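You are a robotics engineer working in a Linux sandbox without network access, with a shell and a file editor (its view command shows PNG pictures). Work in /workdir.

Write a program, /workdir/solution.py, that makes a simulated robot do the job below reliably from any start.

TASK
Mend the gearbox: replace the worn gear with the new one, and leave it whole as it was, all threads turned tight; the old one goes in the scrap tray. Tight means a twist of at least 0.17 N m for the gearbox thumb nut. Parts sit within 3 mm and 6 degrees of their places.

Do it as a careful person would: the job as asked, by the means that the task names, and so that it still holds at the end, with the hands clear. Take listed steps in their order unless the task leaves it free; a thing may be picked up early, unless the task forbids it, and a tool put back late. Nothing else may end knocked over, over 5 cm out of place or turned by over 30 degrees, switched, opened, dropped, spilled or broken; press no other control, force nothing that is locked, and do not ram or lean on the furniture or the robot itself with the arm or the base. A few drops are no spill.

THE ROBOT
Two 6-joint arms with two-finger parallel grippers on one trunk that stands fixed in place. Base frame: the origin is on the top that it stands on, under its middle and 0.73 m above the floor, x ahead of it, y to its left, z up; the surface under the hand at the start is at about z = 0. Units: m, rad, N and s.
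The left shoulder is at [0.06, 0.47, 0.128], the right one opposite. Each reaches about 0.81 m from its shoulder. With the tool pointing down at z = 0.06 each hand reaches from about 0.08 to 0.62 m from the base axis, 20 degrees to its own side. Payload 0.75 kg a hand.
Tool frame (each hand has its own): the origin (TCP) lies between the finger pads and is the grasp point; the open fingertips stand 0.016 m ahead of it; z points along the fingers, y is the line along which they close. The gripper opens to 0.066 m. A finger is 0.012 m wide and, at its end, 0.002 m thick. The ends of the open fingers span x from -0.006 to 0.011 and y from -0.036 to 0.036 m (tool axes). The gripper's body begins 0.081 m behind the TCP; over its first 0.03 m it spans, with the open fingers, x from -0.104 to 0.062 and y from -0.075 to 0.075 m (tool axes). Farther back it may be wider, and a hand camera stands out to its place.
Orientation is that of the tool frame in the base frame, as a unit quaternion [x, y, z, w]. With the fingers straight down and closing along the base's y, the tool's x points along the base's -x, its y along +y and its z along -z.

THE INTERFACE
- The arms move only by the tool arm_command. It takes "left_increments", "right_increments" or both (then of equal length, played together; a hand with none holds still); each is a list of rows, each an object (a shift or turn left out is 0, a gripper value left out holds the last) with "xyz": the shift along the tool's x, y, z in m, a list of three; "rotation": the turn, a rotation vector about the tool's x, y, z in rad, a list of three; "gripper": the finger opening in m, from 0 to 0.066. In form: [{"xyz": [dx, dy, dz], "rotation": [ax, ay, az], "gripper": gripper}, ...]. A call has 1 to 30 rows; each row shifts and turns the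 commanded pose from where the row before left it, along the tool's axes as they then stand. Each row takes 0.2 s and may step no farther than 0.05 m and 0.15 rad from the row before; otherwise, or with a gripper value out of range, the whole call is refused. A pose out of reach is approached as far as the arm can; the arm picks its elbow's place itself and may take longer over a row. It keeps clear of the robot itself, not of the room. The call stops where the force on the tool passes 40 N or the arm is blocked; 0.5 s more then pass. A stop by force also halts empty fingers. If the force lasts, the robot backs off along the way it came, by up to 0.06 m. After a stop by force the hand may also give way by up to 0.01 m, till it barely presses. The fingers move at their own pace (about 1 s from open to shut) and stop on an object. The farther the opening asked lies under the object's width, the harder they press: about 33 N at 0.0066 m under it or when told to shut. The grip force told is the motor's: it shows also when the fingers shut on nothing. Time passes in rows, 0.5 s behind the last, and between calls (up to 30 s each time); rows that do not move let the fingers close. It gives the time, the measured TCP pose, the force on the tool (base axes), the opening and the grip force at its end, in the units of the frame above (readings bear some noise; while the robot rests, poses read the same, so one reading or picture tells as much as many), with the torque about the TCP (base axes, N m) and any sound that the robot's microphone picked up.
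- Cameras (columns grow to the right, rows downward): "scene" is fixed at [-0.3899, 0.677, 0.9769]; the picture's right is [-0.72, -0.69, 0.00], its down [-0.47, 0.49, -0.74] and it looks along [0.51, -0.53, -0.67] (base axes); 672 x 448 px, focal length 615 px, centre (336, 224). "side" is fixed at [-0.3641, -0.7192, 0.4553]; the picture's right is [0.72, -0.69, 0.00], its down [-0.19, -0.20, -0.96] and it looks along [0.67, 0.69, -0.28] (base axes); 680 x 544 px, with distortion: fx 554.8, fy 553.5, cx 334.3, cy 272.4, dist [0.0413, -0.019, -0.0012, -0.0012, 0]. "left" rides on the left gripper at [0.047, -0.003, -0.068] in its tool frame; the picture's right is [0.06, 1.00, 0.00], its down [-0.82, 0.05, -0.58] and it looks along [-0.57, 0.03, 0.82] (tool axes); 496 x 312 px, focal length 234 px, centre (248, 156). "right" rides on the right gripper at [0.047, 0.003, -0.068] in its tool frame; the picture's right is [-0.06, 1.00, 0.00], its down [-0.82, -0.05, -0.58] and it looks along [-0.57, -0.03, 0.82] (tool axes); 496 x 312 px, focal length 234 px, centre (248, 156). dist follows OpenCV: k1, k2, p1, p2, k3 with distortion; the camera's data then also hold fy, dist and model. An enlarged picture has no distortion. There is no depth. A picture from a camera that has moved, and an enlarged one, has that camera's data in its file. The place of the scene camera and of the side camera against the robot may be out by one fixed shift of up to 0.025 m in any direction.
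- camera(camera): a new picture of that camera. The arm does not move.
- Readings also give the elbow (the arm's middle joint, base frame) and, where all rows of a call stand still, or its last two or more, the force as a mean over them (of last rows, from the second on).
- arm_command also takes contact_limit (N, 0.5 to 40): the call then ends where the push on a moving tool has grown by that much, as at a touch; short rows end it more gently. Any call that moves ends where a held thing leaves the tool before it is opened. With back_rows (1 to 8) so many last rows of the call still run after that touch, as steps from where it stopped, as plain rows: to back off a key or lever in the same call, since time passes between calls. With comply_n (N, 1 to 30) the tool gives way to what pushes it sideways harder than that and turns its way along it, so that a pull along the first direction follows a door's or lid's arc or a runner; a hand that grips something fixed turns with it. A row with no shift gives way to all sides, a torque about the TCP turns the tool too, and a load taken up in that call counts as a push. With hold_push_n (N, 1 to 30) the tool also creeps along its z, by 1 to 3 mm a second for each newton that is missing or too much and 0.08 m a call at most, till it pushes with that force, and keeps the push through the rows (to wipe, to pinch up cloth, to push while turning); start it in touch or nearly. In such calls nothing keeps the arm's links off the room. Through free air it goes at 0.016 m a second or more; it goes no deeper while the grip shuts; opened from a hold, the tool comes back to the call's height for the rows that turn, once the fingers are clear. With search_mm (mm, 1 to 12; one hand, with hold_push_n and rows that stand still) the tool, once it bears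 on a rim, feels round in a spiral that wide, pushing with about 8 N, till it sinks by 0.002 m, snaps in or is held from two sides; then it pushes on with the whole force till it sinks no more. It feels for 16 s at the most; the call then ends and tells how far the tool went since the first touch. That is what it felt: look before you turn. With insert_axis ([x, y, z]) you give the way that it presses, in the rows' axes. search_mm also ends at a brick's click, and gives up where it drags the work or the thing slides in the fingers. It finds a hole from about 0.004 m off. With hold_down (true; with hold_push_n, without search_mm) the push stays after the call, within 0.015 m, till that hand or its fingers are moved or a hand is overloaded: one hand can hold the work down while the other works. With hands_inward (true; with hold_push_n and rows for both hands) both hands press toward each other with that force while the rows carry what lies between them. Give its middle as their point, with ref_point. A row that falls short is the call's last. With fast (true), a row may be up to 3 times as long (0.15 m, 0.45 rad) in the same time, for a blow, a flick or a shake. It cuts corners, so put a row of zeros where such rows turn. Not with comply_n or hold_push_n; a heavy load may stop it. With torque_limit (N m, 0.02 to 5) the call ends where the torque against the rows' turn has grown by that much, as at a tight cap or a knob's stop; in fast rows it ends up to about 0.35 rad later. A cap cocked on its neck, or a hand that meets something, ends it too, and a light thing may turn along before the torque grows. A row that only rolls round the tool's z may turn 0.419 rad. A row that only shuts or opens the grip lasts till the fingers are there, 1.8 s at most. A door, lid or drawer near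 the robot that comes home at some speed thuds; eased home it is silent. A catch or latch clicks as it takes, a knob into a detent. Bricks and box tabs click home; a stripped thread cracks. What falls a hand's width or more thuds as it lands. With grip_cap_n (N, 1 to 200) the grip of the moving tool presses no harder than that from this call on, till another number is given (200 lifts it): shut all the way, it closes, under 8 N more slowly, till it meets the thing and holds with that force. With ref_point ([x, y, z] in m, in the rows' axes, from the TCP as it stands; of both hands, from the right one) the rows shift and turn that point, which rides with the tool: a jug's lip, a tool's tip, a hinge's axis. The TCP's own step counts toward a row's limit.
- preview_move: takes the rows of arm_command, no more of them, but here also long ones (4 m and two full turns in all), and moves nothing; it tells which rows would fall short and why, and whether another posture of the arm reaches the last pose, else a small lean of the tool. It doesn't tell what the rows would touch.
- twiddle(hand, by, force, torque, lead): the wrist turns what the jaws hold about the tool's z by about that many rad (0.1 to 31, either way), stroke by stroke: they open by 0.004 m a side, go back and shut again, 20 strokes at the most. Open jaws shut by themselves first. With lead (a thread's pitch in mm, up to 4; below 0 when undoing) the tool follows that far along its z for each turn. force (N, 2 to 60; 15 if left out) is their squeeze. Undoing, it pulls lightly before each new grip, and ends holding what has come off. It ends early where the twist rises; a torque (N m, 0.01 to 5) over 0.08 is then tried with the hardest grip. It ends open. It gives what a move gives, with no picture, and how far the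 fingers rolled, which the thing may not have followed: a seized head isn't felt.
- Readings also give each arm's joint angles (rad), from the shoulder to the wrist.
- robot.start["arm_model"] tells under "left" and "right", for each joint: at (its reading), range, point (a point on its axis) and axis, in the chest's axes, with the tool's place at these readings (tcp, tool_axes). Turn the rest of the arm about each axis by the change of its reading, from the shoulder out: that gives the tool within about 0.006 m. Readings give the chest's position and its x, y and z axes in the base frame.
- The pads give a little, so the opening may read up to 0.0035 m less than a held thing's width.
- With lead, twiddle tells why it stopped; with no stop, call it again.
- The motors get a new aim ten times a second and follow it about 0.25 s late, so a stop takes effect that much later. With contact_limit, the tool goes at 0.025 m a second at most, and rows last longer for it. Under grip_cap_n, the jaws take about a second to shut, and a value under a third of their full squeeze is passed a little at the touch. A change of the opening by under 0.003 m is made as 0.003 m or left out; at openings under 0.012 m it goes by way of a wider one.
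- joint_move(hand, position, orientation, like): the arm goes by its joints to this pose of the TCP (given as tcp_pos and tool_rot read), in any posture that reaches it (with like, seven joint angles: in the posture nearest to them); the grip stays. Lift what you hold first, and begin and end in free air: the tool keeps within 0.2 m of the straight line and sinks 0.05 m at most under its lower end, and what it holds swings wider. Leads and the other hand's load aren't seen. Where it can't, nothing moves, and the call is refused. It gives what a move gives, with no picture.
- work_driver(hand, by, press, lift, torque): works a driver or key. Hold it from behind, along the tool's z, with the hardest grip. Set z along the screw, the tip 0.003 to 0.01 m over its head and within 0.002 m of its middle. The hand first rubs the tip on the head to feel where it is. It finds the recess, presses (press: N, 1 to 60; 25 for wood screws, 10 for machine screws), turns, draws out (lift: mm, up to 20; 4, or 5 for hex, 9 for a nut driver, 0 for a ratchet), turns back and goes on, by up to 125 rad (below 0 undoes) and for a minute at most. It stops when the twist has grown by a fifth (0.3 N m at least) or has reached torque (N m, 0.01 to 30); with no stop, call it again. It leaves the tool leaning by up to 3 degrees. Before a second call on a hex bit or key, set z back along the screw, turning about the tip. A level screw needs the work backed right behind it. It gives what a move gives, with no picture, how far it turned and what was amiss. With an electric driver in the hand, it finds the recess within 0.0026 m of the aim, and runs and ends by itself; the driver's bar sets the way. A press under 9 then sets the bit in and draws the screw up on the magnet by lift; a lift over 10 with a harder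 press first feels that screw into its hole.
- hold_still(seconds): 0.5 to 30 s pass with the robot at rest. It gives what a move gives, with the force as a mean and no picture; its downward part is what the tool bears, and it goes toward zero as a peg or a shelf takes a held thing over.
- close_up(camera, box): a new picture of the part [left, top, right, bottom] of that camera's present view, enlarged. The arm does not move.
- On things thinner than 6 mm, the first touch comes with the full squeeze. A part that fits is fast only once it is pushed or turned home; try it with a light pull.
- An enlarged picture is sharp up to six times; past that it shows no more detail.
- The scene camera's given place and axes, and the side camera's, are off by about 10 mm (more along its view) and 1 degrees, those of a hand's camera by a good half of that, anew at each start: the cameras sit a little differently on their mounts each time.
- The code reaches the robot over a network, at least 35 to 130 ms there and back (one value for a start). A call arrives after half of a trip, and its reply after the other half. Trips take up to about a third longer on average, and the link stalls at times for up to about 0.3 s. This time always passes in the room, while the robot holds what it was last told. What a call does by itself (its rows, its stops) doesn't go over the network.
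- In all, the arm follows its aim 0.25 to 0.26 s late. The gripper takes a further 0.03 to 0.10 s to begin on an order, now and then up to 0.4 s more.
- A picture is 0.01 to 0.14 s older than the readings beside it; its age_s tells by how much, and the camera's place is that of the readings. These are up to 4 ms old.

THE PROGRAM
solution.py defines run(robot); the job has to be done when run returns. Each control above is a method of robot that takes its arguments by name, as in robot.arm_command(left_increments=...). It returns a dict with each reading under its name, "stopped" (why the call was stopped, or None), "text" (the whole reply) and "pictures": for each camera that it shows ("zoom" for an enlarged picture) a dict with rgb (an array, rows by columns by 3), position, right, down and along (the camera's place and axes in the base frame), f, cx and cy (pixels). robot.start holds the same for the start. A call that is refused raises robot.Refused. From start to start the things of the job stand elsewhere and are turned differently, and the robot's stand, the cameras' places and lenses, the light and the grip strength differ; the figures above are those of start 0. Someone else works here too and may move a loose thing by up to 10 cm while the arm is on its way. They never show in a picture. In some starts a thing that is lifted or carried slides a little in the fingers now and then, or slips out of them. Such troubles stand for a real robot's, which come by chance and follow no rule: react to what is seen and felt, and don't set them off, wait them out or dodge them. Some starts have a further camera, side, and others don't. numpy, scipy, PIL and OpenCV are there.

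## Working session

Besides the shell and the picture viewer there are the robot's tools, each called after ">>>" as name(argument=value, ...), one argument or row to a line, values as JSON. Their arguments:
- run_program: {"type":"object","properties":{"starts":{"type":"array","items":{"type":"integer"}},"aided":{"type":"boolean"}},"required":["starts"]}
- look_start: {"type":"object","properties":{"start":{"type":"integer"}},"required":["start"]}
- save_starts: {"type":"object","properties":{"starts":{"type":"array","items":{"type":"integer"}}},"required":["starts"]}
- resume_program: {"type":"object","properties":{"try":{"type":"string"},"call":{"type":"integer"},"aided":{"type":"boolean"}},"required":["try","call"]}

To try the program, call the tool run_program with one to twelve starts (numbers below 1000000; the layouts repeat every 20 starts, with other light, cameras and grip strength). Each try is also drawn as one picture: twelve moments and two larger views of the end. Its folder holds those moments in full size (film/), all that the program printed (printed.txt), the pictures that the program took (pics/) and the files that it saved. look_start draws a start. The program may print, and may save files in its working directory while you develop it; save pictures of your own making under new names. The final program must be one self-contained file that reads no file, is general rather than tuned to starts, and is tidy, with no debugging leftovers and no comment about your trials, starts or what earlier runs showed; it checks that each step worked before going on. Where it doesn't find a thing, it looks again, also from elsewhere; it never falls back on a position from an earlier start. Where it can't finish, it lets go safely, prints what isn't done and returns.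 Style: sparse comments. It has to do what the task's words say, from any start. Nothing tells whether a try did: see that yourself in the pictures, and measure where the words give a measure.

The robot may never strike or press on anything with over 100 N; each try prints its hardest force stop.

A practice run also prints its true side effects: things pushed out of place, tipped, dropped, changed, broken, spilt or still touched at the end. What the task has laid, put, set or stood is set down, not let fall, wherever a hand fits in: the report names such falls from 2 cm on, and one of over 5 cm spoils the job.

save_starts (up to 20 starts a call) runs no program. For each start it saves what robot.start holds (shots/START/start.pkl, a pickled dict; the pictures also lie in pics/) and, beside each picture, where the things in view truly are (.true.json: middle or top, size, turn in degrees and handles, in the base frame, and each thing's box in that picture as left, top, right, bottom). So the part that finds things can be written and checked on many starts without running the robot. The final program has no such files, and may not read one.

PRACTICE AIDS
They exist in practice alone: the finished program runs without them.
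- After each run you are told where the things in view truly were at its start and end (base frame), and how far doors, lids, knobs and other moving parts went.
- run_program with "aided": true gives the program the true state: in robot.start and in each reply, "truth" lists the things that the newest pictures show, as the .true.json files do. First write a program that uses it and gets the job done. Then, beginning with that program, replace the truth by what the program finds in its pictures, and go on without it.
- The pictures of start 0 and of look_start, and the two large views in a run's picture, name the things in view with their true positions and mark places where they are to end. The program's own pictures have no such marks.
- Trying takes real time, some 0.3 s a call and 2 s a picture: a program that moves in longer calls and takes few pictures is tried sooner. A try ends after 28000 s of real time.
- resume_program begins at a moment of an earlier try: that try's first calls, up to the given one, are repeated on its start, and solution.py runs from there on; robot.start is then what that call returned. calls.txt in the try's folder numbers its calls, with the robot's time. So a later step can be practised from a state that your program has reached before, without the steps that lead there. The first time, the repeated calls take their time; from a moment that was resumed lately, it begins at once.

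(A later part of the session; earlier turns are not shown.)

>>> run_program(
  starts=[144,145,147,148,149,150,154,155,156,157,158,159],
  aided=true,
)

```text
start 144: the program ran to its end; ended at 348 s after 195 calls; force stops 0; side effects: gb idler is still touched; picture: runs/027_start144/film.png
truly, at the start (base frame, m): output gear middle [0.175, -0.001, 0.048], turned -90.0 degrees; new gear middle [0.248, -0.208, 0.014], turned 92.0 degrees; middle gear middle [0.175, 0.035, 0.058], turned -90.0 degrees; bearing bridge middle [0.175, 0.035, 0.077], turned -90.0 degrees; gearbox thumb nut middle [0.175, 0.123, 0.089], turned -90.0 degrees; gearbox thumb nut middle [0.175, -0.053, 0.089], turned -90.0 degrees; worn gear middle [0.175, 0.071, 0.053], turned -90.0 degrees; scrap top [0.175, 0.213, 0.013], turned -90.0 degrees; scrap tray middle [0.175, 0.213, 0.02], turned -90.0 degrees; dust cloth middle [0.351, 0.424, 0.001], its own corners [[0.218, 0.56, 0.002], [0.214, 0.3, 0.001], [0.477, 0.293, 0.001], [0.48, 0.553, 0.002]], 100% lying open; gearbox case middle [0.2, 0.035, 0.049], turned -90.0 degrees; gearbox leaflet middle [0.488, 0.035, 0.133], turned -91.0 degrees
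truly, at the end (base frame, m): output gear middle [0.175, -0.001, 0.048], turned -90.0 degrees; new gear middle [0.248, -0.208, 0.014], turned 92.0 degrees; middle gear middle [0.032, 0.057, 0.025], turned 44.0 degrees; bearing bridge middle [0.324, 0.116, 0.013], turned -90.0 degrees; gearbox thumb nut middle [0.264, 0.156, 0.018], turned -121.0 degrees; gearbox thumb nut middle [0.178, -0.114, 0.018], turned -88.0 degrees; worn gear middle [0.175, 0.071, 0.053], turned -90.0 degrees; scrap top [0.175, 0.213, 0.013], turned -90.0 degrees; dust cloth middle [0.351, 0.424, 0.001], its own corners [[0.218, 0.56, 0.002], [0.214, 0.3, 0.001], [0.477, 0.293, 0.001], [0.48, 0.553, 0.002]], 100% lying open; scrap tray middle [0.175, 0.213, 0.02], turned -90.0 degrees; gearbox leaflet middle [0.488, 0.035, 0.133], turned -91.0 degrees; gearbox case middle [0.2, 0.035, 0.049], turned -90.0 degrees
Trying again: dropped on purpose
Giving up at 'take off the middle gear': the middle gear is nowhere to be seen.
Not done: take off the middle gear; lay the worn gear in the scrap tray; fit the new gear; fit the middle gear; fit the bridge; screw the thumb nut on tight; screw the thumb nut on tight.

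start 145: the program ran to its end; ended at 241 s after 143 calls; force stops 0; side effects: none; picture: runs/027_start145/film.png
truly, at the start (base frame, m): output gear middle [0.175, -0.051, 0.048], turned -90.0 degrees; new gear middle [0.292, -0.212, 0.019], turned 25.0 degrees; middle gear middle [0.175, -0.015, 0.058], turned -90.0 degrees; bearing bridge middle [0.175, -0.015, 0.077], turned -90.0 degrees; gearbox thumb nut middle [0.175, 0.073, 0.089], turned -90.0 degrees; gearbox thumb nut middle [0.175, -0.103, 0.089], turned -90.0 degrees; worn gear middle [0.175, 0.021, 0.053], turned -90.0 degrees; scrap top [0.175, 0.163, 0.013], turned -90.0 degrees; gearbox leaflet middle [0.476, -0.034, 0.133], turned -91.0 degrees; gearbox case middle [0.2, -0.015, 0.049], turned -90.0 degrees; gearbox board middle [0.21, -0.015, 0.005], turned -90.0 degrees; dust cloth middle [0.351, 0.374, 0.001], its own corners [[0.218, 0.51, 0.002], [0.214, 0.25, 0.001], [0.477, 0.243, 0.001], [0.48, 0.503, 0.002]], 100% lying open; scrap tray middle [0.175, 0.163, 0.02], turned -90.0 degrees
truly, at the end (base frame, m): output gear middle [0.175, -0.051, 0.048], turned -90.0 degrees; new gear middle [0.292, -0.212, 0.019], turned 25.0 degrees; middle gear middle [0.175, -0.015, 0.058], turned -90.0 degrees; bearing bridge middle [0.175, -0.015, 0.077], turned -90.0 degrees; gearbox thumb nut middle [0.181, 0.052, 0.09], turned 73.0 degrees; gearbox thumb nut middle [0.175, -0.103, 0.089], turned -90.0 degrees; worn gear middle [0.175, 0.021, 0.053], turned -90.0 degrees; scrap top [0.175, 0.163, 0.013], turned -90.0 degrees; dust cloth middle [0.351, 0.374, 0.001], its own corners [[0.218, 0.51, 0.002], [0.214, 0.25, 0.001], [0.477, 0.243, 0.001], [0.48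, 0.503, 0.002]], 100% lying open; scrap tray middle [0.175, 0.163, 0.02], turned -90.0 degrees; gearbox leaflet middle [0.476, -0.034, 0.133], turned -91.0 degrees
Trying again: dropped on purpose
Giving up at 'take off the thumb nut': the thumb nut is nowhere to be seen.
Not done: take off the thumb nut; take off the thumb nut; take off the bridge; take off the middle gear; lay the worn gear in the scrap tray; fit the new gear; fit the middle gear; fit the bridge; screw the thumb nut on tight; screw the thumb nut on tight.

start 147: the program ran to its end; ended at 377 s after 223 calls; force stops 1, the hardest at 47 N; side effects: none; picture: runs/027_start147/film.png
truly, at the start (base frame, m): output gear middle [0.175, -0.151, 0.048], turned -90.0 degrees; new gear middle [0.325, -0.299, 0.019], turned -1.0 degrees; middle gear middle [0.175, -0.115, 0.058], turned -90.0 degrees; bearing bridge middle [0.175, -0.115, 0.077], turned -90.0 degrees; gearbox thumb nut middle [0.175, -0.027, 0.089], turned -90.0 degrees; gearbox thumb nut middle [0.175, -0.203, 0.089], turned -90.0 degrees; worn gear middle [0.175, -0.079, 0.053], turned -90.0 degrees; scrap top [0.175, 0.063, 0.013], turned -90.0 degrees; gearbox case middle [0.2, -0.115, 0.049], turned -90.0 degrees; gearbox board middle [0.21, -0.115, 0.005], turned -90.0 degrees; gearbox leaflet middle [0.482, -0.097, 0.133], turned -92.0 degrees; dust cloth middle [0.351, 0.274, 0.001], its own corners [[0.218, 0.41, 0.002], [0.214, 0.15, 0.001], [0.477, 0.143, 0.001], [0.48, 0.403, 0.002]], 100% lying open; scrap tray middle [0.175, 0.063, 0.02], turned -90.0 degrees
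truly, at the end (base frame, m): output gear middle [0.169, -0.15, 0.048], turned -91.0 degrees; new gear middle [0.319, -0.3, 0.019], turned -2.0 degrees; middle gear middle [0.057, -0.055, 0.024], turned -101.0 degrees; bearing bridge middle [0.324, -0.11, 0.013], turned -90.0 degrees; gearbox thumb nut middle [0.272, 0.018, 0.018], turned -77.0 degrees; gearbox thumb nut middle [0.261, -0.226, 0.018], turned -49.0 degrees; worn gear middle [0.17, -0.078, 0.053], turned -91.0 degrees; scrap top [0.171, 0.063, 0.013], turned -90.0 degrees; dust cloth middle [0.351, 0.274, 0.001], its own corners [[0.218, 0.41, 0.002], [0.214, 0.15, 0.001], [0.477, 0.143, 0.001], [0.48, 0.403, 0.002]], 100% lying open; gearbox leaflet middle [0.482, -0.097, 0.133], turned -92.0 degrees; gearbox board middle [0.205, -0.115, 0.005], turned -90.0 degrees; gearbox case middle [0.194, -0.115, 0.049], turned -91.0 degrees; scrap tray middle [0.171, 0.063, 0.02], turned -90.0 degrees
Trying again: dropped on purpose
Trying again: stopped in row 3 (right hand): the force on the tool passed its limit at 47 N (the readings are from after the stop)
Trying again: dropped on purpose
Giving up at 'take off the middle gear': the middle gear is nowhere to be seen.
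Not done: take off the middle gear; lay the worn gear in the scrap tray; fit the new gear; fit the middle gear; fit the bridge; screw the thumb nut on tight; screw the thumb nut on tight.

start 148: the program ran to its end; ended at 68 s after 45 calls; force stops 0; side effects: none; picture: runs/027_start148/film.png
truly, at the start (base frame, m): output gear middle [0.225, -0.101, 0.048], turned -90.0 degrees; new gear middle [0.341, -0.256, 0.019], turned 24.0 degrees; middle gear middle [0.225, -0.065, 0.058], turned -90.0 degrees; bearing bridge middle [0.225, -0.065, 0.077], turned -90.0 degrees; gearbox thumb nut middle [0.225, 0.023, 0.089], turned -90.0 degrees; gearbox thumb nut middle [0.225, -0.153, 0.089], turned -90.0 degrees; worn gear middle [0.225, -0.029, 0.053], turned -90.0 degrees; scrap top [0.225, 0.113, 0.013], turned -90.0 degrees; scrap tray middle [0.225, 0.113, 0.02], turned -90.0 degrees; gearbox case middle [0.25, -0.065, 0.049], turned -90.0 degrees; gearbox board middle [0.26, -0.065, 0.005], turned -90.0 degrees; gearbox leaflet middle [0.532, -0.063, 0.133], turned -91.0 degrees; dust cloth middle [0.401, 0.324, 0.001], its own corners [[0.268, 0.46, 0.002], [0.264, 0.2, 0.001], [0.527, 0.193, 0.001], [0.53, 0.453, 0.002]], 100% lying open
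truly, at the end (base frame, m): output gear middle [0.225, -0.101, 0.048], turned -90.0 degrees; new gear middle [0.341, -0.256, 0.019], turned 24.0 degrees; middle gear middle [0.225, -0.065, 0.058], turned -90.0 degrees; bearing bridge middle [0.225, -0.065, 0.077], turned -90.0 degrees; gearbox thumb nut middle [0.225, 0.023, 0.089], turned -90.0 degrees; gearbox thumb nut middle [0.225, -0.153, 0.089], turned -90.0 degrees; worn gear middle [0.225, -0.029, 0.053], turned -90.0 degrees; scrap top [0.225, 0.113, 0.013], turned -90.0 degrees; dust cloth middle [0.401, 0.324, 0.001], its own corners [[0.268, 0.46, 0.002], [0.264, 0.2, 0.001], [0.527, 0.193, 0.001], [0.53, 0.453, 0.002]], 100% lying open; scrap tray middle [0.225, 0.113, 0.02], turned -90.0 degrees; gearbox leaflet middle [0.532, -0.063, 0.133], turned -91.0 degrees; gearbox case middle [0.25, -0.065, 0.049], turned -90.0 degrees; gearbox board middle [0.26, -0.065, 0.005], turned -90.0 degrees
Giving up at 'find the tray and the new gear': the new gear is nowhere to be seen.
Not done: find the tray and the new gear; take off the thumb nut; take off the thumb nut; take off the bridge; take off the middle gear; lay the worn gear in the scrap tray; fit the new gear; fit the middle gear; fit the bridge; screw the thumb nut on tight; screw the thumb nut on tight.

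start 149: the program ran to its end; ended at 464 s after 273 calls; force stops 0; side effects: none; picture: runs/027_start149/film.png
truly, at the start (base frame, m): output gear middle [0.225, -0.101, 0.048], turned -90.0 degrees; new gear middle [0.375, -0.238, 0.019], turned -29.0 degrees; middle gear middle [0.225, -0.065, 0.058], turned -90.0 degrees; bearing bridge middle [0.225, -0.065, 0.077], turned -90.0 degrees; gearbox thumb nut middle [0.225, 0.023, 0.089], turned -90.0 degrees; gearbox thumb nut middle [0.225, -0.153, 0.089], turned -90.0 degrees; worn gear middle [0.225, -0.029, 0.053], turned -90.0 degrees; scrap top [0.225, 0.113, 0.013], turned -90.0 degrees; scrap tray middle [0.225, 0.113, 0.02], turned -90.0 degrees; gearbox leaflet middle [0.534, -0.078, 0.133], turned -91.0 degrees; gearbox case middle [0.25, -0.065, 0.049], turned -90.0 degrees; gearbox board middle [0.26, -0.065, 0.005], turned -90.0 degrees; dust cloth middle [0.401, 0.324, 0.001], its own corners [[0.268, 0.46, 0.002], [0.264, 0.2, 0.001], [0.527, 0.193, 0.001], [0.53, 0.453, 0.002]], 100% lying open
truly, at the end (base frame, m): output gear middle [0.225, -0.101, 0.048], turned -90.0 degrees; new gear middle [0.375, -0.238, 0.019], turned -29.0 degrees; middle gear middle [0.228, -0.222, 0.024], turned -91.0 degrees; bearing bridge middle [0.367, -0.063, 0.013], turned -90.0 degrees; gearbox thumb nut middle [0.333, 0.074, 0.018], turned 40.0 degrees; gearbox thumb nut middle [0.148, -0.204, 0.018], turned -68.0 degrees; worn gear middle [0.221, -0.051, 0.063], turned 41.0 degrees; scrap top [0.225, 0.113, 0.013], turned -90.0 degrees; dust cloth middle [0.401, 0.324, 0.001], its own corners [[0.268, 0.46, 0.002], [0.264, 0.2, 0.001], [0.527, 0.193, 0.001], [0.53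, 0.453, 0.002]], 100% lying open; scrap tray middle [0.225, 0.113, 0.02], turned -90.0 degrees; gearbox leaflet middle [0.534, -0.078, 0.133], turned -91.0 degrees; gearbox case middle [0.25, -0.065, 0.049], turned -90.0 degrees; gearbox board middle [0.26, -0.065, 0.005], turned -90.0 degrees
Trying again: dropped on purpose
Trying again: dropped on purpose
Trying again: dropped on purpose
Giving up at 'lay the worn gear in the scrap tray': the worn gear is nowhere to be seen.
Not done: lay the worn gear in the scrap tray; fit the new gear; fit the middle gear; fit the bridge; screw the thumb nut on tight; screw the thumb nut on tight.

start 150: the program ran to its end; ended at 380 s after 223 calls; force stops 5, the hardest at 51 N; side effects: none; picture: runs/027_start150/film.png
truly, at the start (base frame, m): output gear middle [0.325, -0.001, 0.048], turned -90.0 degrees; new gear middle [0.474, -0.16, 0.019], turned -100.0 degrees; middle gear middle [0.325, 0.035, 0.058], turned -90.0 degrees; bearing bridge middle [0.325, 0.035, 0.077], turned -90.0 degrees; gearbox thumb nut middle [0.325, 0.123, 0.089], turned -90.0 degrees; gearbox thumb nut middle [0.325, -0.053, 0.089], turned -90.0 degrees; worn gear middle [0.325, 0.071, 0.053], turned -90.0 degrees; scrap top [0.325, 0.213, 0.013], turned -90.0 degrees; gearbox case middle [0.35, 0.035, 0.049], turned -90.0 degrees; gearbox board middle [0.36, 0.035, 0.005], turned -90.0 degrees; scrap tray middle [0.325, 0.213, 0.02], turned -90.0 degrees; dust cloth middle [0.501, 0.424, 0.001], its own corners [[0.368, 0.56, 0.002], [0.364, 0.3, 0.001], [0.627, 0.293, 0.001], [0.63, 0.553, 0.002]], 100% lying open; gearbox leaflet middle [0.636, 0.058, 0.133], turned -90.0 degrees
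truly, at the end (base frame, m): output gear middle [0.325, 0.0, 0.048], turned -90.0 degrees; new gear middle [0.473, -0.159, 0.019], turned -100.0 degrees; middle gear middle [0.324, 0.036, 0.058], turned -80.0 degrees; bearing bridge middle [0.385, 0.029, 0.031], turned -87.0 degrees; gearbox thumb nut middle [0.237, 0.124, 0.018], turned -137.0 degrees; gearbox thumb nut middle [0.325, -0.111, 0.018], turned -62.0 degrees; worn gear middle [0.325, 0.072, 0.053], turned -90.0 degrees; scrap top [0.324, 0.214, 0.013], turned -90.0 degrees; dust cloth middle [0.501, 0.424, 0.001], its own corners [[0.368, 0.56, 0.002], [0.364, 0.3, 0.001], [0.627, 0.293, 0.001], [0.63, 0.553, 0.002]], 100% lying open; scrap tray middle [0.324, 0.214, 0.02], turned -90.0 degrees; gearbox case middle [0.35, 0.036, 0.049], turned -90.0 degrees; gearbox board middle [0.359, 0.036, 0.005], turned -90.0 degrees
Trying again: dropped on purpose
Trying again: stopped in row 3 (left hand): the force on the tool passed its limit at 48 N (the readings are from after the stop)
Trying again: stopped in row 3 (left hand): the force on the tool passed its limit at 40 N (the readings are from after the stop)
Trying again: the hand does not get to its place
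Trying again: stopped in row 3 (left hand): the force on the tool passed its limit at 51 N (the readings are from after the stop)
Trying again: stopped in row 3 (left hand): the force on the tool passed its limit at 40 N (the readings are from after the stop)
Trying again: stopped in row 3 (left hand): the force on the tool passed its limit at 42 N (the readings are from after the stop)
Giving up at 'take off the bridge': it went wrong too often.
Not done: take off the bridge; take off the middle gear; lay the worn gear in the scrap tray; fit the new gear; fit the middle gear; fit the bridge; screw the thumb nut on tight; screw the thumb nut on tight.

start 154: the program ran to its end; ended at 385 s after 210 calls; force stops 6, the hardest at 45 N; side effects: none; picture: runs/027_start154/film.png
truly, at the start (base frame, m): output gear middle [0.175, -0.151, 0.048], turned -90.0 degrees; new gear middle [0.292, -0.303, 0.019], turned 77.0 degrees; middle gear middle [0.175, -0.115, 0.058], turned -90.0 degrees; bearing bridge middle [0.175, -0.115, 0.077], turned -90.0 degrees; gearbox thumb nut middle [0.175, -0.027, 0.089], turned -90.0 degrees; gearbox thumb nut middle [0.175, -0.203, 0.089], turned -90.0 degrees; worn gear middle [0.175, -0.079, 0.053], turned -90.0 degrees; scrap top [0.175, 0.063, 0.013], turned -90.0 degrees; scrap tray middle [0.175, 0.063, 0.02], turned -90.0 degrees; gearbox leaflet middle [0.475, -0.113, 0.133], turned -90.0 degrees; gearbox case middle [0.2, -0.115, 0.049], turned -90.0 degrees; gearbox board middle [0.21, -0.115, 0.005], turned -90.0 degrees; dust cloth middle [0.351, 0.274, 0.001], its own corners [[0.218, 0.41, 0.002], [0.214, 0.15, 0.001], [0.477, 0.143, 0.001], [0.48, 0.403, 0.002]], 100% lying open
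truly, at the end (base frame, m): output gear middle [0.183, -0.121, 0.048], turned -99.0 degrees; new gear middle [0.301, -0.274, 0.019], turned 78.0 degrees; middle gear middle [0.183, -0.085, 0.058], turned -89.0 degrees; bearing bridge middle [0.24, -0.098, 0.031], turned -88.0 degrees; gearbox thumb nut middle [0.285, 0.041, 0.018], turned 130.0 degrees; gearbox thumb nut middle [0.348, -0.224, 0.018], turned -72.0 degrees; worn gear middle [0.183, -0.049, 0.053], turned -90.0 degrees; scrap top [0.181, 0.091, 0.013], turned -89.0 degrees; dust cloth middle [0.351, 0.274, 0.001], its own corners [[0.218, 0.41, 0.002], [0.214, 0.15, 0.001], [0.477, 0.143, 0.001], [0.48, 0.403, 0.002]], 100% lying open; gearbox leaflet middle [0.475, -0.113, 0.133], turned -90.0 degrees; gearbox board middle [0.218, -0.085, 0.005], turned -90.0 degrees; gearbox case middle [0.208, -0.085, 0.049], turned -90.0 degrees; scrap tray middle [0.181, 0.091, 0.02], turned -89.0 degrees
Trying again: dropped on purpose
Trying again: dropped on purpose
Trying again: stopped in row 4 (right hand): the force on the tool passed its limit at 45 N (the readings are from after the stop)
Trying again: stopped in row 4 (right hand): the force on the tool passed its limit at 40 N (the readings are from after the stop)
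Trying again: stopped in row 4 (right hand): the force on the tool passed its limit at 44 N (the readings are from after the stop)
Trying again: stopped in row 3 (right hand): the force on the tool passed its limit at 40 N (the readings are from after the stop)
Trying again: stopped in row 4 (right hand): the force on the tool passed its limit at 40 N (the readings are from after the stop)
Trying again: stopped in row 3 (right hand): the force on the tool passed its limit at 40 N (the readings are from after the stop)
Giving up at 'take off the bridge': it went wrong too often.
Not done: take off the bridge; take off the middle gear; lay the worn gear in the scrap tray; fit the new gear; fit the middle gear; fit the bridge; screw the thumb nut on tight; screw the thumb nut on tight.

start 155: the program ran to its end; ended at 300 s after 158 calls; force stops 0; side effects: none; picture: runs/027_start155/film.png
truly, at the start (base frame, m): output gear middle [0.325, -0.051, 0.048], turned -90.0 degrees; new gear middle [0.445, -0.183, 0.019], turned 161.0 degrees; middle gear middle [0.325, -0.015, 0.058], turned -90.0 degrees; bearing bridge middle [0.325, -0.015, 0.077], turned -90.0 degrees; gearbox thumb nut middle [0.325, 0.073, 0.089], turned -90.0 degrees; gearbox thumb nut middle [0.325, -0.103, 0.089], turned -90.0 degrees; worn gear middle [0.325, 0.021, 0.053], turned -90.0 degrees; scrap top [0.325, 0.163, 0.013], turned -90.0 degrees; scrap tray middle [0.325, 0.163, 0.02], turned -90.0 degrees; gearbox case middle [0.35, -0.015, 0.049], turned -90.0 degrees; gearbox board middle [0.36, -0.015, 0.005], turned -90.0 degrees; dust cloth middle [0.501, 0.374, 0.001], its own corners [[0.368, 0.51, 0.002], [0.364, 0.25, 0.001], [0.627, 0.243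, 0.001], [0.63, 0.503, 0.002]], 100% lying open; gearbox leaflet middle [0.632, -0.031, 0.133], turned -89.0 degrees
truly, at the end (base frame, m): output gear middle [0.325, -0.051, 0.048], turned -90.0 degrees; new gear middle [0.445, -0.183, 0.019], turned 161.0 degrees; middle gear middle [0.325, -0.015, 0.058], turned -90.0 degrees; bearing bridge middle [0.325, -0.015, 0.077], turned -90.0 degrees; gearbox thumb nut middle [0.436, 0.106, 0.018], turned -135.0 degrees; gearbox thumb nut middle [0.356, -0.097, 0.055], turned 82.0 degrees; worn gear middle [0.325, 0.021, 0.053], turned -90.0 degrees; scrap top [0.325, 0.163, 0.013], turned -90.0 degrees; dust cloth middle [0.501, 0.374, 0.001], its own corners [[0.368, 0.51, 0.002], [0.364, 0.25, 0.001], [0.627, 0.243, 0.001], [0.63, 0.503, 0.002]], 100% lying open; scrap tray middle [0.325, 0.163, 0.02], turned -90.0 degrees; gearbox case middle [0.35, -0.015, 0.049], turned -90.0 degrees; gearbox board middle [0.36, -0.015, 0.005], turned -90.0 degrees
Trying again: dropped on purpose
Giving up at 'take off the thumb nut': the thumb nut is nowhere to be seen.
Not done: take off the thumb nut; take off the bridge; take off the middle gear; lay the worn gear in the scrap tray; fit the new gear; fit the middle gear; fit the bridge; screw the thumb nut on tight; screw the thumb nut on tight.

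start 156: the program ran to its end; ended at 507 s after 285 calls; force stops 2, the hardest at 47 N; side effects: gb worn was dropped, not set down; picture: runs/027_start156/film.png
truly, at the start (base frame, m): output gear middle [0.175, -0.051, 0.048], turned -90.0 degrees; new gear middle [0.25, -0.247, 0.016], turned -90.0 degrees; middle gear middle [0.175, -0.015, 0.058], turned -90.0 degrees; bearing bridge middle [0.175, -0.015, 0.077], turned -90.0 degrees; gearbox thumb nut middle [0.175, 0.073, 0.089], turned -90.0 degrees; gearbox thumb nut middle [0.175, -0.103, 0.089], turned -90.0 degrees; worn gear middle [0.175, 0.021, 0.053], turned -90.0 degrees; scrap top [0.175, 0.163, 0.013], turned -90.0 degrees; gearbox leaflet middle [0.478, -0.004, 0.133], turned -91.0 degrees; gearbox case middle [0.2, -0.015, 0.049], turned -90.0 degrees; gearbox board middle [0.21, -0.015, 0.005], turned -90.0 degrees; dust cloth middle [0.351, 0.374, 0.001], its own corners [[0.218, 0.51, 0.002], [0.214, 0.25, 0.001], [0.477, 0.243, 0.001], [0.48, 0.503, 0.002]], 100% lying open; scrap tray middle [0.175, 0.163, 0.02], turned -90.0 degrees
truly, at the end (base frame, m): output gear middle [0.177, -0.053, 0.048], turned -90.0 degrees; new gear middle [0.251, -0.25, 0.016], turned -90.0 degrees; middle gear middle [0.179, -0.177, 0.024], turned -92.0 degrees; bearing bridge middle [0.284, -0.097, 0.013], turned -91.0 degrees; gearbox thumb nut middle [0.275, 0.103, 0.018], turned 66.0 degrees; gearbox thumb nut middle [0.12, -0.218, 0.018], turned -79.0 degrees; worn gear middle [0.112, 0.022, 0.019], turned -103.0 degrees; scrap top [0.176, 0.161, 0.013], turned -90.0 degrees; dust cloth middle [0.351, 0.374, 0.001], its own corners [[0.218, 0.51, 0.002],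 [0.214, 0.25, 0.001], [0.477, 0.243, 0.001], [0.48, 0.503, 0.002]], 100% lying open; scrap tray middle [0.176, 0.161, 0.02], turned -90.0 degrees; gearbox leaflet middle [0.478, -0.004, 0.133], turned -91.0 degrees
Trying again: dropped on purpose
Trying again: dropped on purpose
Trying again: stopped in row 3 (left hand): the force on the tool passed its limit at 44 N (the readings are from after the stop)
Trying again: stopped in row 4 (left hand): the force on the tool passed its limit at 47 N (the readings are from after the stop)
Trying again: the bridge is not where it was
Trying again: dropped on purpose
Giving up at 'lay the worn gear in the scrap tray': the worn gear is nowhere to be seen.
Not done: lay the worn gear in the scrap tray; fit the new gear; fit the middle gear; fit the bridge; screw the thumb nut on tight; screw the thumb nut on tight.

start 157: the program ran to its end; ended at 394 s after 239 calls; force stops 6, the hardest at 46 N; side effects: none; picture: runs/027_start157/film.png
truly, at the start (base frame, m): output gear middle [0.325, -0.101, 0.048], turned -90.0 degrees; new gear middle [0.336, -0.216, 0.019], turned -3.0 degrees; middle gear middle [0.325, -0.065, 0.058], turned -90.0 degrees; bearing bridge middle [0.325, -0.065, 0.077], turned -90.0 degrees; gearbox thumb nut middle [0.325, 0.023, 0.089], turned -90.0 degrees; gearbox thumb nut middle [0.325, -0.153, 0.089], turned -90.0 degrees; worn gear middle [0.325, -0.029, 0.053], turned -90.0 degrees; scrap top [0.325, 0.113, 0.013], turned -90.0 degrees; scrap tray middle [0.325, 0.113, 0.02], turned -90.0 degrees; gearbox case middle [0.35, -0.065, 0.049], turned -90.0 degrees; gearbox board middle [0.36, -0.065, 0.005], turned -90.0 degrees; dust cloth middle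 [0.501, 0.324, 0.001], its own corners [[0.368, 0.46, 0.002], [0.364, 0.2, 0.001], [0.627, 0.193, 0.001], [0.63, 0.453, 0.002]], 100% lying open; gearbox leaflet middle [0.633, -0.044, 0.133], turned -89.0 degrees
truly, at the end (base frame, m): output gear middle [0.327, -0.099, 0.048], turned -72.0 degrees; new gear middle [0.336, -0.215, 0.019], turned -3.0 degrees; middle gear middle [0.326, -0.063, 0.058], turned -89.0 degrees; bearing bridge middle [0.371, -0.09, 0.047], turned -100.0 degrees; gearbox thumb nut middle [0.427, 0.075, 0.018], turned -127.0 degrees; gearbox thumb nut middle [0.376, -0.259, 0.018], turned -55.0 degrees; worn gear middle [0.326, -0.027, 0.053], turned -90.0 degrees; dust cloth middle [0.501, 0.324, 0.001], its own corners [[0.368, 0.46, 0.002], [0.364, 0.2, 0.001], [0.627, 0.193, 0.001], [0.63, 0.453, 0.002]], 100% lying open; scrap tray middle [0.325, 0.114, 0.02], turned -90.0 degrees; gearbox case middle [0.351, -0.063, 0.049], turned -90.0 degrees; gearbox board middle [0.361, -0.064, 0.005], turned -90.0 degrees
Trying again: dropped on purpose
Trying again: stopped in row 3 (right hand): the force on the tool passed its limit at 40 N (the readings are from after the stop)
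Trying again: stopped in row 3 (right hand): the force on the tool passed its limit at 44 N (the readings are from after the stop)
Trying again: stopped in row 3 (right hand): the force on the tool passed its limit at 40 N (the readings are from after the stop)
Trying again: stopped in row 3 (right hand): the force on the tool passed its limit at 41 N (the readings are from after the stop)
Trying again: stopped in row 3 (right hand): the force on the tool passed its limit at 46 N (the readings are from after the stop)
Trying again: stopped in row 3 (right hand): the force on the tool passed its limit at 40 N (the readings are from after the stop)
Giving up at 'take off the bridge': it went wrong too often.
Not done: take off the bridge; take off the middle gear; lay the worn gear in the scrap tray; fit the new gear; fit the middle gear; fit the bridge; screw the thumb nut on tight; screw the thumb nut on tight.

start 158: the program ran to its end; ended at 293 s after 161 calls; force stops 0; side effects: none; picture: runs/027_start158/film.png
truly, at the start (base frame, m): output gear middle [0.225, -0.101, 0.048], turned -90.0 degrees; new gear middle [0.262, -0.282, 0.019], turned 27.0 degrees; middle gear middle [0.225, -0.065, 0.058], turned -90.0 degrees; bearing bridge middle [0.225, -0.065, 0.077], turned -90.0 degrees; gearbox thumb nut middle [0.225, 0.023, 0.089], turned -90.0 degrees; gearbox thumb nut middle [0.225, -0.153, 0.089], turned -90.0 degrees; worn gear middle [0.225, -0.029, 0.053], turned -90.0 degrees; scrap top [0.225, 0.113, 0.013], turned -90.0 degrees; scrap tray middle [0.225, 0.113, 0.02], turned -90.0 degrees; gearbox case middle [0.25, -0.065, 0.049], turned -90.0 degrees; gearbox board middle [0.26, -0.065, 0.005], turned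 -90.0 degrees; gearbox leaflet middle [0.531, -0.068, 0.133], turned -89.0 degrees; dust cloth middle [0.401, 0.324, 0.001], its own corners [[0.268, 0.46, 0.002], [0.264, 0.2, 0.001], [0.527, 0.193, 0.001], [0.53, 0.453, 0.002]], 100% lying open
truly, at the end (base frame, m): output gear middle [0.225, -0.101, 0.048], turned -90.0 degrees; new gear middle [0.262, -0.282, 0.019], turned 27.0 degrees; middle gear middle [0.225, -0.065, 0.058], turned -90.0 degrees; bearing bridge middle [0.225, -0.065, 0.077], turned -90.0 degrees; gearbox thumb nut middle [0.335, 0.055, 0.018], turned -120.0 degrees; gearbox thumb nut middle [0.074, -0.06, 0.012], turned -23.0 degrees; worn gear middle [0.225, -0.029, 0.053], turned -90.0 degrees; scrap top [0.225, 0.113, 0.013], turned -90.0 degrees; dust cloth middle [0.401, 0.324, 0.001], its own corners [[0.268, 0.46, 0.002], [0.264, 0.2, 0.001], [0.527, 0.193, 0.001], [0.53, 0.453, 0.002]], 100% lying open; scrap tray middle [0.225, 0.113, 0.02], turned -90.0 degrees; gearbox leaflet middle [0.531, -0.068, 0.133], turned -89.0 degrees; gearbox case middle [0.25, -0.065, 0.049], turned -90.0 degrees; gearbox board middle [0.26, -0.065, 0.005], turned -90.0 degrees
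Trying again: dropped on purpose
Giving up at 'take off the thumb nut': the thumb nut is nowhere to be seen.
Not done: take off the thumb nut; take off the bridge; take off the middle gear; lay the worn gear in the scrap tray; fit the new gear; fit the middle gear; fit the bridge; screw the thumb nut on tight; screw the thumb nut on tight.

start 159: the program ran to its end; ended at 321 s after 179 calls; force stops 0; side effects: none; picture: runs/027_start159/film.png
truly, at the start (base frame, m): output gear middle [0.275, -0.001, 0.048], turned -90.0 degrees; new gear middle [0.414, -0.144, 0.019], turned -44.0 degrees; middle gear middle [0.275, 0.035, 0.058], turned -90.0 degrees; bearing bridge middle [0.275, 0.035, 0.077], turned -90.0 degrees; gearbox thumb nut middle [0.275, 0.123, 0.089], turned -90.0 degrees; gearbox thumb nut middle [0.275, -0.053, 0.089], turned -90.0 degrees; worn gear middle [0.275, 0.071, 0.053], turned -90.0 degrees; scrap top [0.275, 0.213, 0.013], turned -90.0 degrees; gearbox case middle [0.3, 0.035, 0.049], turned -90.0 degrees; gearbox board middle [0.31, 0.035, 0.005], turned -90.0 degrees; scrap tray middle [0.275, 0.213, 0.02], turned -90.0 degrees; gearbox leaflet middle [0.575, 0.03, 0.133], turned -91.0 degrees; dust cloth middle [0.451, 0.424, 0.001], its own corners [[0.318, 0.56, 0.002], [0.314, 0.3, 0.001], [0.577, 0.293, 0.001], [0.58, 0.553, 0.002]], 100% lying open
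truly, at the end (base frame, m): output gear middle [0.276, -0.001, 0.048], turned -90.0 degrees; new gear middle [0.414, -0.144, 0.019], turned -44.0 degrees; middle gear middle [0.301, 0.064, 0.067], turned 58.0 degrees; bearing bridge middle [0.427, 0.065, 0.013], turned -90.0 degrees; gearbox thumb nut middle [0.186, 0.126, 0.018], turned -134.0 degrees; gearbox thumb nut middle [0.275, -0.113, 0.018], turned -70.0 degrees; worn gear middle [0.276, 0.071, 0.053], turned -90.0 degrees; scrap top [0.275, 0.213, 0.013], turned -90.0 degrees; dust cloth middle [0.451, 0.424, 0.001], its own corners [[0.318, 0.56, 0.002], [0.314, 0.3, 0.001], [0.577, 0.293, 0.001], [0.58, 0.553, 0.002]], 100% lying open; scrap tray middle [0.275, 0.213, 0.02], turned -90.0 degrees; gearbox case middle [0.301, 0.035, 0.049], turned -90.0 degrees; gearbox board middle [0.311, 0.035, 0.005], turned -90.0 degrees
Trying again: dropped on purpose
Trying again: the arm can't go that way
Trying again: the arm can't go that way
Trying again: the arm can't go that way
Trying again: the arm can't go that way
Trying again: the arm can't go that way
Trying again: the arm can't go that way
Giving up at 'take off the middle gear': it went wrong too often.
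Not done: take off the middle gear; lay the worn gear in the scrap tray; fit the new gear; fit the middle gear; fit the bridge; screw the thumb nut on tight; screw the thumb nut on tight.
```

```bash
cd /workdir; grep -v -E "went|settle" runs/027_start148/log.txt | cut -c1-230 | tail -32; for f in runs/027_*/log.txt; do echo $f; grep DROP $f | cut -c1-250; done
```

```text
candidates new gear [([0.417, 0.159, 0.009], 0.76, 0), ([0.287, -0.033, 0.009], 0.72, 0), ([0.377, 0.185, 0.009], 0.7, 0)]
 see  025_new l 36.0 0.02 3 col 1.00 moved [-1.3 -0.2  0.5 -0.2 -4.4 -1. ] at [417.  157.7   8.4] tilt 4.5 [([0.341, -0.256, 0.019], 0)]
 look 027 l 39.0 0.61 64 surprise [ 0.9 -3.1  0.1 -0.1 -0.7  0. ] at [ 87.1 262.4 178.9] G [223.6 -66.7  -1.3] m [ 0.2 -0.  -0.1 -0. ]
candidates new gear [([0.298, 0.179, 0.009], 0.7, 0), ([0.415, 0.167, 0.009], 0.7, 0), ([0.388, 0.165, 0.009], 0.68, 0)]
 look 029 l 41.7 0.71 151 surprise [-1.8  1.6  1.   0.1 -0.4 -0.2] at [ 25.1 175.1 179.7] G [223.6 -67.2  -1. ] m [ 0.2  0.1 -0.1  0. ]
candidates new gear [([0.375, 0.186, 0.009], 0.72, 0), ([0.289, -0.033, 0.009], 0.72, 0), ([0.091, -0.056, 0.009], 0.71, 0)]
 look 032 r 49.8 0.80 155 surprise [ 0.5 -2.2 -0.6 -0.4  0.4 -0.4] at [ 92.5 -20.7 179.7] G [223.7 -67.4  -0.8] m [ 0.2 -0.  -0.1 -0. ]
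candidates new gear [([0.313, 0.01, 0.009], 0.85, 0), ([0.184, 0.046, 0.009], 0.85, 0), ([0.291, -0.02, 0.009], 0.82, 0)]
 see  033_new r 49.8 0.06 11 col 0.70 moved [-2.2  0.2  3.5  3.4  1.2 -3. ] at [314.4  11.4   5.4] tilt 3.6 [([0.341, -0.256, 0.019], 0)]
 see  034_new r 49.8 0.03 1 col 0.48 moved [ 0.1  0.2 -0.   2.2 -1.5 -1.1] at [183.4  45.7   9. ] tilt 2.7 [([0.341, -0.256, 0.019], 0)]
 see  035_new r 49.8 0.03 5 col 0.83 moved [-1.5 -0.3 -0.  -1.8 -6.5 -0.5] at [291.6 -19.2   9. ] tilt 6.7 [([0.341, -0.256, 0.019], 0)]
 look 037 r 55.1 0.74 287 surprise [ 0.4  1.9 -1.3  0.5 -0.6  0.3] at [-54.1 -37.  177.5] G [225.1 -67.2  -0.5] m [ 0.3  0.1 -0.1 -0. ]
candidates new gear [([0.299, -0.003, 0.009], 0.87, 0), ([0.269, 0.045, 0.009], 0.81, 0), ([0.398, -0.094, 0.009], 0.78, 0)]
 see  038_new r 55.1 0.07 8 col 0.78 moved [-3.3 -4.  -0.6 14.3 -3.3  1.4] at [303.7  -1.    9.7] tilt 14.7 [([0.341, -0.256, 0.019], 0)]
 see  039_new r 55.1 0.02 1 col 0.80 moved [-0.9  1.2 -0.  -0.1 -1.6 -1.3] at [268.3  45.8   9. ] tilt 1.5 [([0.341, -0.256, 0.019], 0)]
 see  040_new r 55.1 0.05 6 col 0.82 moved [ 1.5  2.8 -4.2 -1.7 -1.1  0.4] at [395.2 -94.3  13.2] tilt 2.0 [([0.341, -0.256, 0.019], 0)]
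 look 043 l 64.7 0.69 26 surprise [ 0.8 -0.7  0.3 -0.3 -0.1 -0. ] at [ 70.1 320.6 180.2] G [226.  -67.6  -0.4] m [ 0.4  0.1 -0.1 -0. ]
candidates new gear [([0.302, 0.182, 0.009], 0.76, 0), ([0.28, 0.185, 0.009], 0.74, 0), ([0.415, 0.171, 0.009], 0.72, 0)]
 see  044_new l 64.7 0.04 7 col 0.86 moved [ 3.1 -0.2 -4.4  3.1  3.4 -1.5] at [299.8 183.9  13.4] tilt 4.6 [([0.341, -0.256, 0.019], 0)]
CRASH Traceback (most recent call last):
  File "/workdir/dev/job.py", line 669, in work
    self.attempt(action, arguments)
    ~~~~~~~~~~~~^^^^^^^^^^^^^^^^^^^
  File "/workdir/dev/job.py", line 641, in attempt
    return action(*arguments)
  File "/workdir/dev/job.py", line 570, in survey_bench
    self.hunt(part)
    ~~~~~~~~~^^^^^^
  File "/workdir/dev/job.py", line 277, in hunt
    raise LookupError("the %s is nowhere to be seen" % part.name)
LookupError: the new gear is nowhere to be seen

runs/027_start144/log.txt
DROP middle gear 299.2 [-3. -7. 83.] G [0.172 0.035] [('middle gear', [0.032, 0.057, 0.025], 76, 44.0)]
runs/027_start145/log.txt
DROP thumb nut 168.6 [  6.  66. 105.] G [ 0.178 -0.018] [('gearbox thumb nut', [0.181, 0.052, 0.09], 0, 73.0), ('gearbox thumb nut', [0.175, -0.103, 0.089], 0, -90.0)]
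runs/027_start147/log.txt
DROP bridge 242.1 [  4.   7. 101.] G [ 0.179 -0.114] [('bearing bridge', [0.237, -0.119, 0.032], 169, -85.0)]
DROP middle gear 333.1 [-17.  10.  88.] G [ 0.178 -0.114] [('middle gear', [0.057, -0.055, 0.024], 60, -101.0)]
runs/027_start148/log.txt
runs/027_start149/log.txt
DROP thumb nut 160.7 [ 14.  89. 103.] G [ 0.229 -0.064] [('gearbox thumb nut', [0.239, 0.024, 0.09], 2, 66.0), ('gearbox thumb nut', [0.225, -0.153, 0.089], 0, -90.0)]
DROP bridge 320.0 [ -4.   8. 106.] G [ 0.227 -0.063] [('bearing bridge', [0.147, -0.059, 0.013], 0, -89.0)]
DROP worn gear 405.1 [-0. 30. 98.] G [ 0.227 -0.063] [('worn gear', [0.221, -0.051, 0.063], 105, 41.0)]
runs/027_start150/log.txt
DROP bridge 259.3 [ 14.   4. 102.] G [0.322 0.034] [('bearing bridge', [0.386, 0.028, 0.031], 169, -87.0)]
runs/027_start154/log.txt
DROP thumb nut 136.2 [ 9. 72. 95.] G [ 0.18  -0.118] [('gearbox thumb nut', [0.184, -0.042, 0.09], 0, 70.0), ('gearbox thumb nut', [0.175, -0.203, 0.089], 0, -90.0)]
DROP bridge 310.7 [ 13. -10.  95.] G [ 0.18  -0.118] [('bearing bridge', [0.232, -0.127, 0.031], 170, -89.0)]
runs/027_start155/log.txt
DROP thumb nut 235.6 [ 12. -83.  98.] G [ 0.326 -0.014] [('gearbox thumb nut', [0.436, 0.106, 0.018], 0, -135.0), ('gearbox thumb nut', [0.356, -0.097, 0.055], 86, 82.0)]
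runs/027_start156/log.txt
DROP thumb nut 130.4 [  9.  79. 100.] G [ 0.178 -0.016] [('gearbox thumb nut', [0.185, 0.065, 0.09], 5, 66.0), ('gearbox thumb nut', [0.175, -0.103, 0.089], 0, -90.0)]
DROP bridge 303.1 [-11.  10. 104.] G [ 0.177 -0.016] [('bearing bridge', [0.091, -0.002, 0.013], 0, -95.0)]
DROP worn gear 447.9 [-19.  36.  97.] G [ 0.177 -0.016] [('worn gear', [0.112, 0.022, 0.019], 180, -103.0)]
runs/027_start157/log.txt
DROP bridge 252.8 [ 15. -24.  93.] G [ 0.323 -0.062] [('bearing bridge', [0.37, -0.092, 0.047], 3, -100.0)]
runs/027_start158/log.txt
DROP thumb nut 238.2 [-26. -71.  94.] G [ 0.221 -0.061] [('gearbox thumb nut', [0.335, 0.055, 0.018], 0, -120.0), ('gearbox thumb nut', [0.074, -0.06, 0.012], 86, -23.0)]
runs/027_start159/log.txt
DROP middle gear 279.3 [ 16. -10.  96.] G [0.275 0.038] [('middle gear', [0.301, 0.064, 0.067], 124, 58.0)]
```

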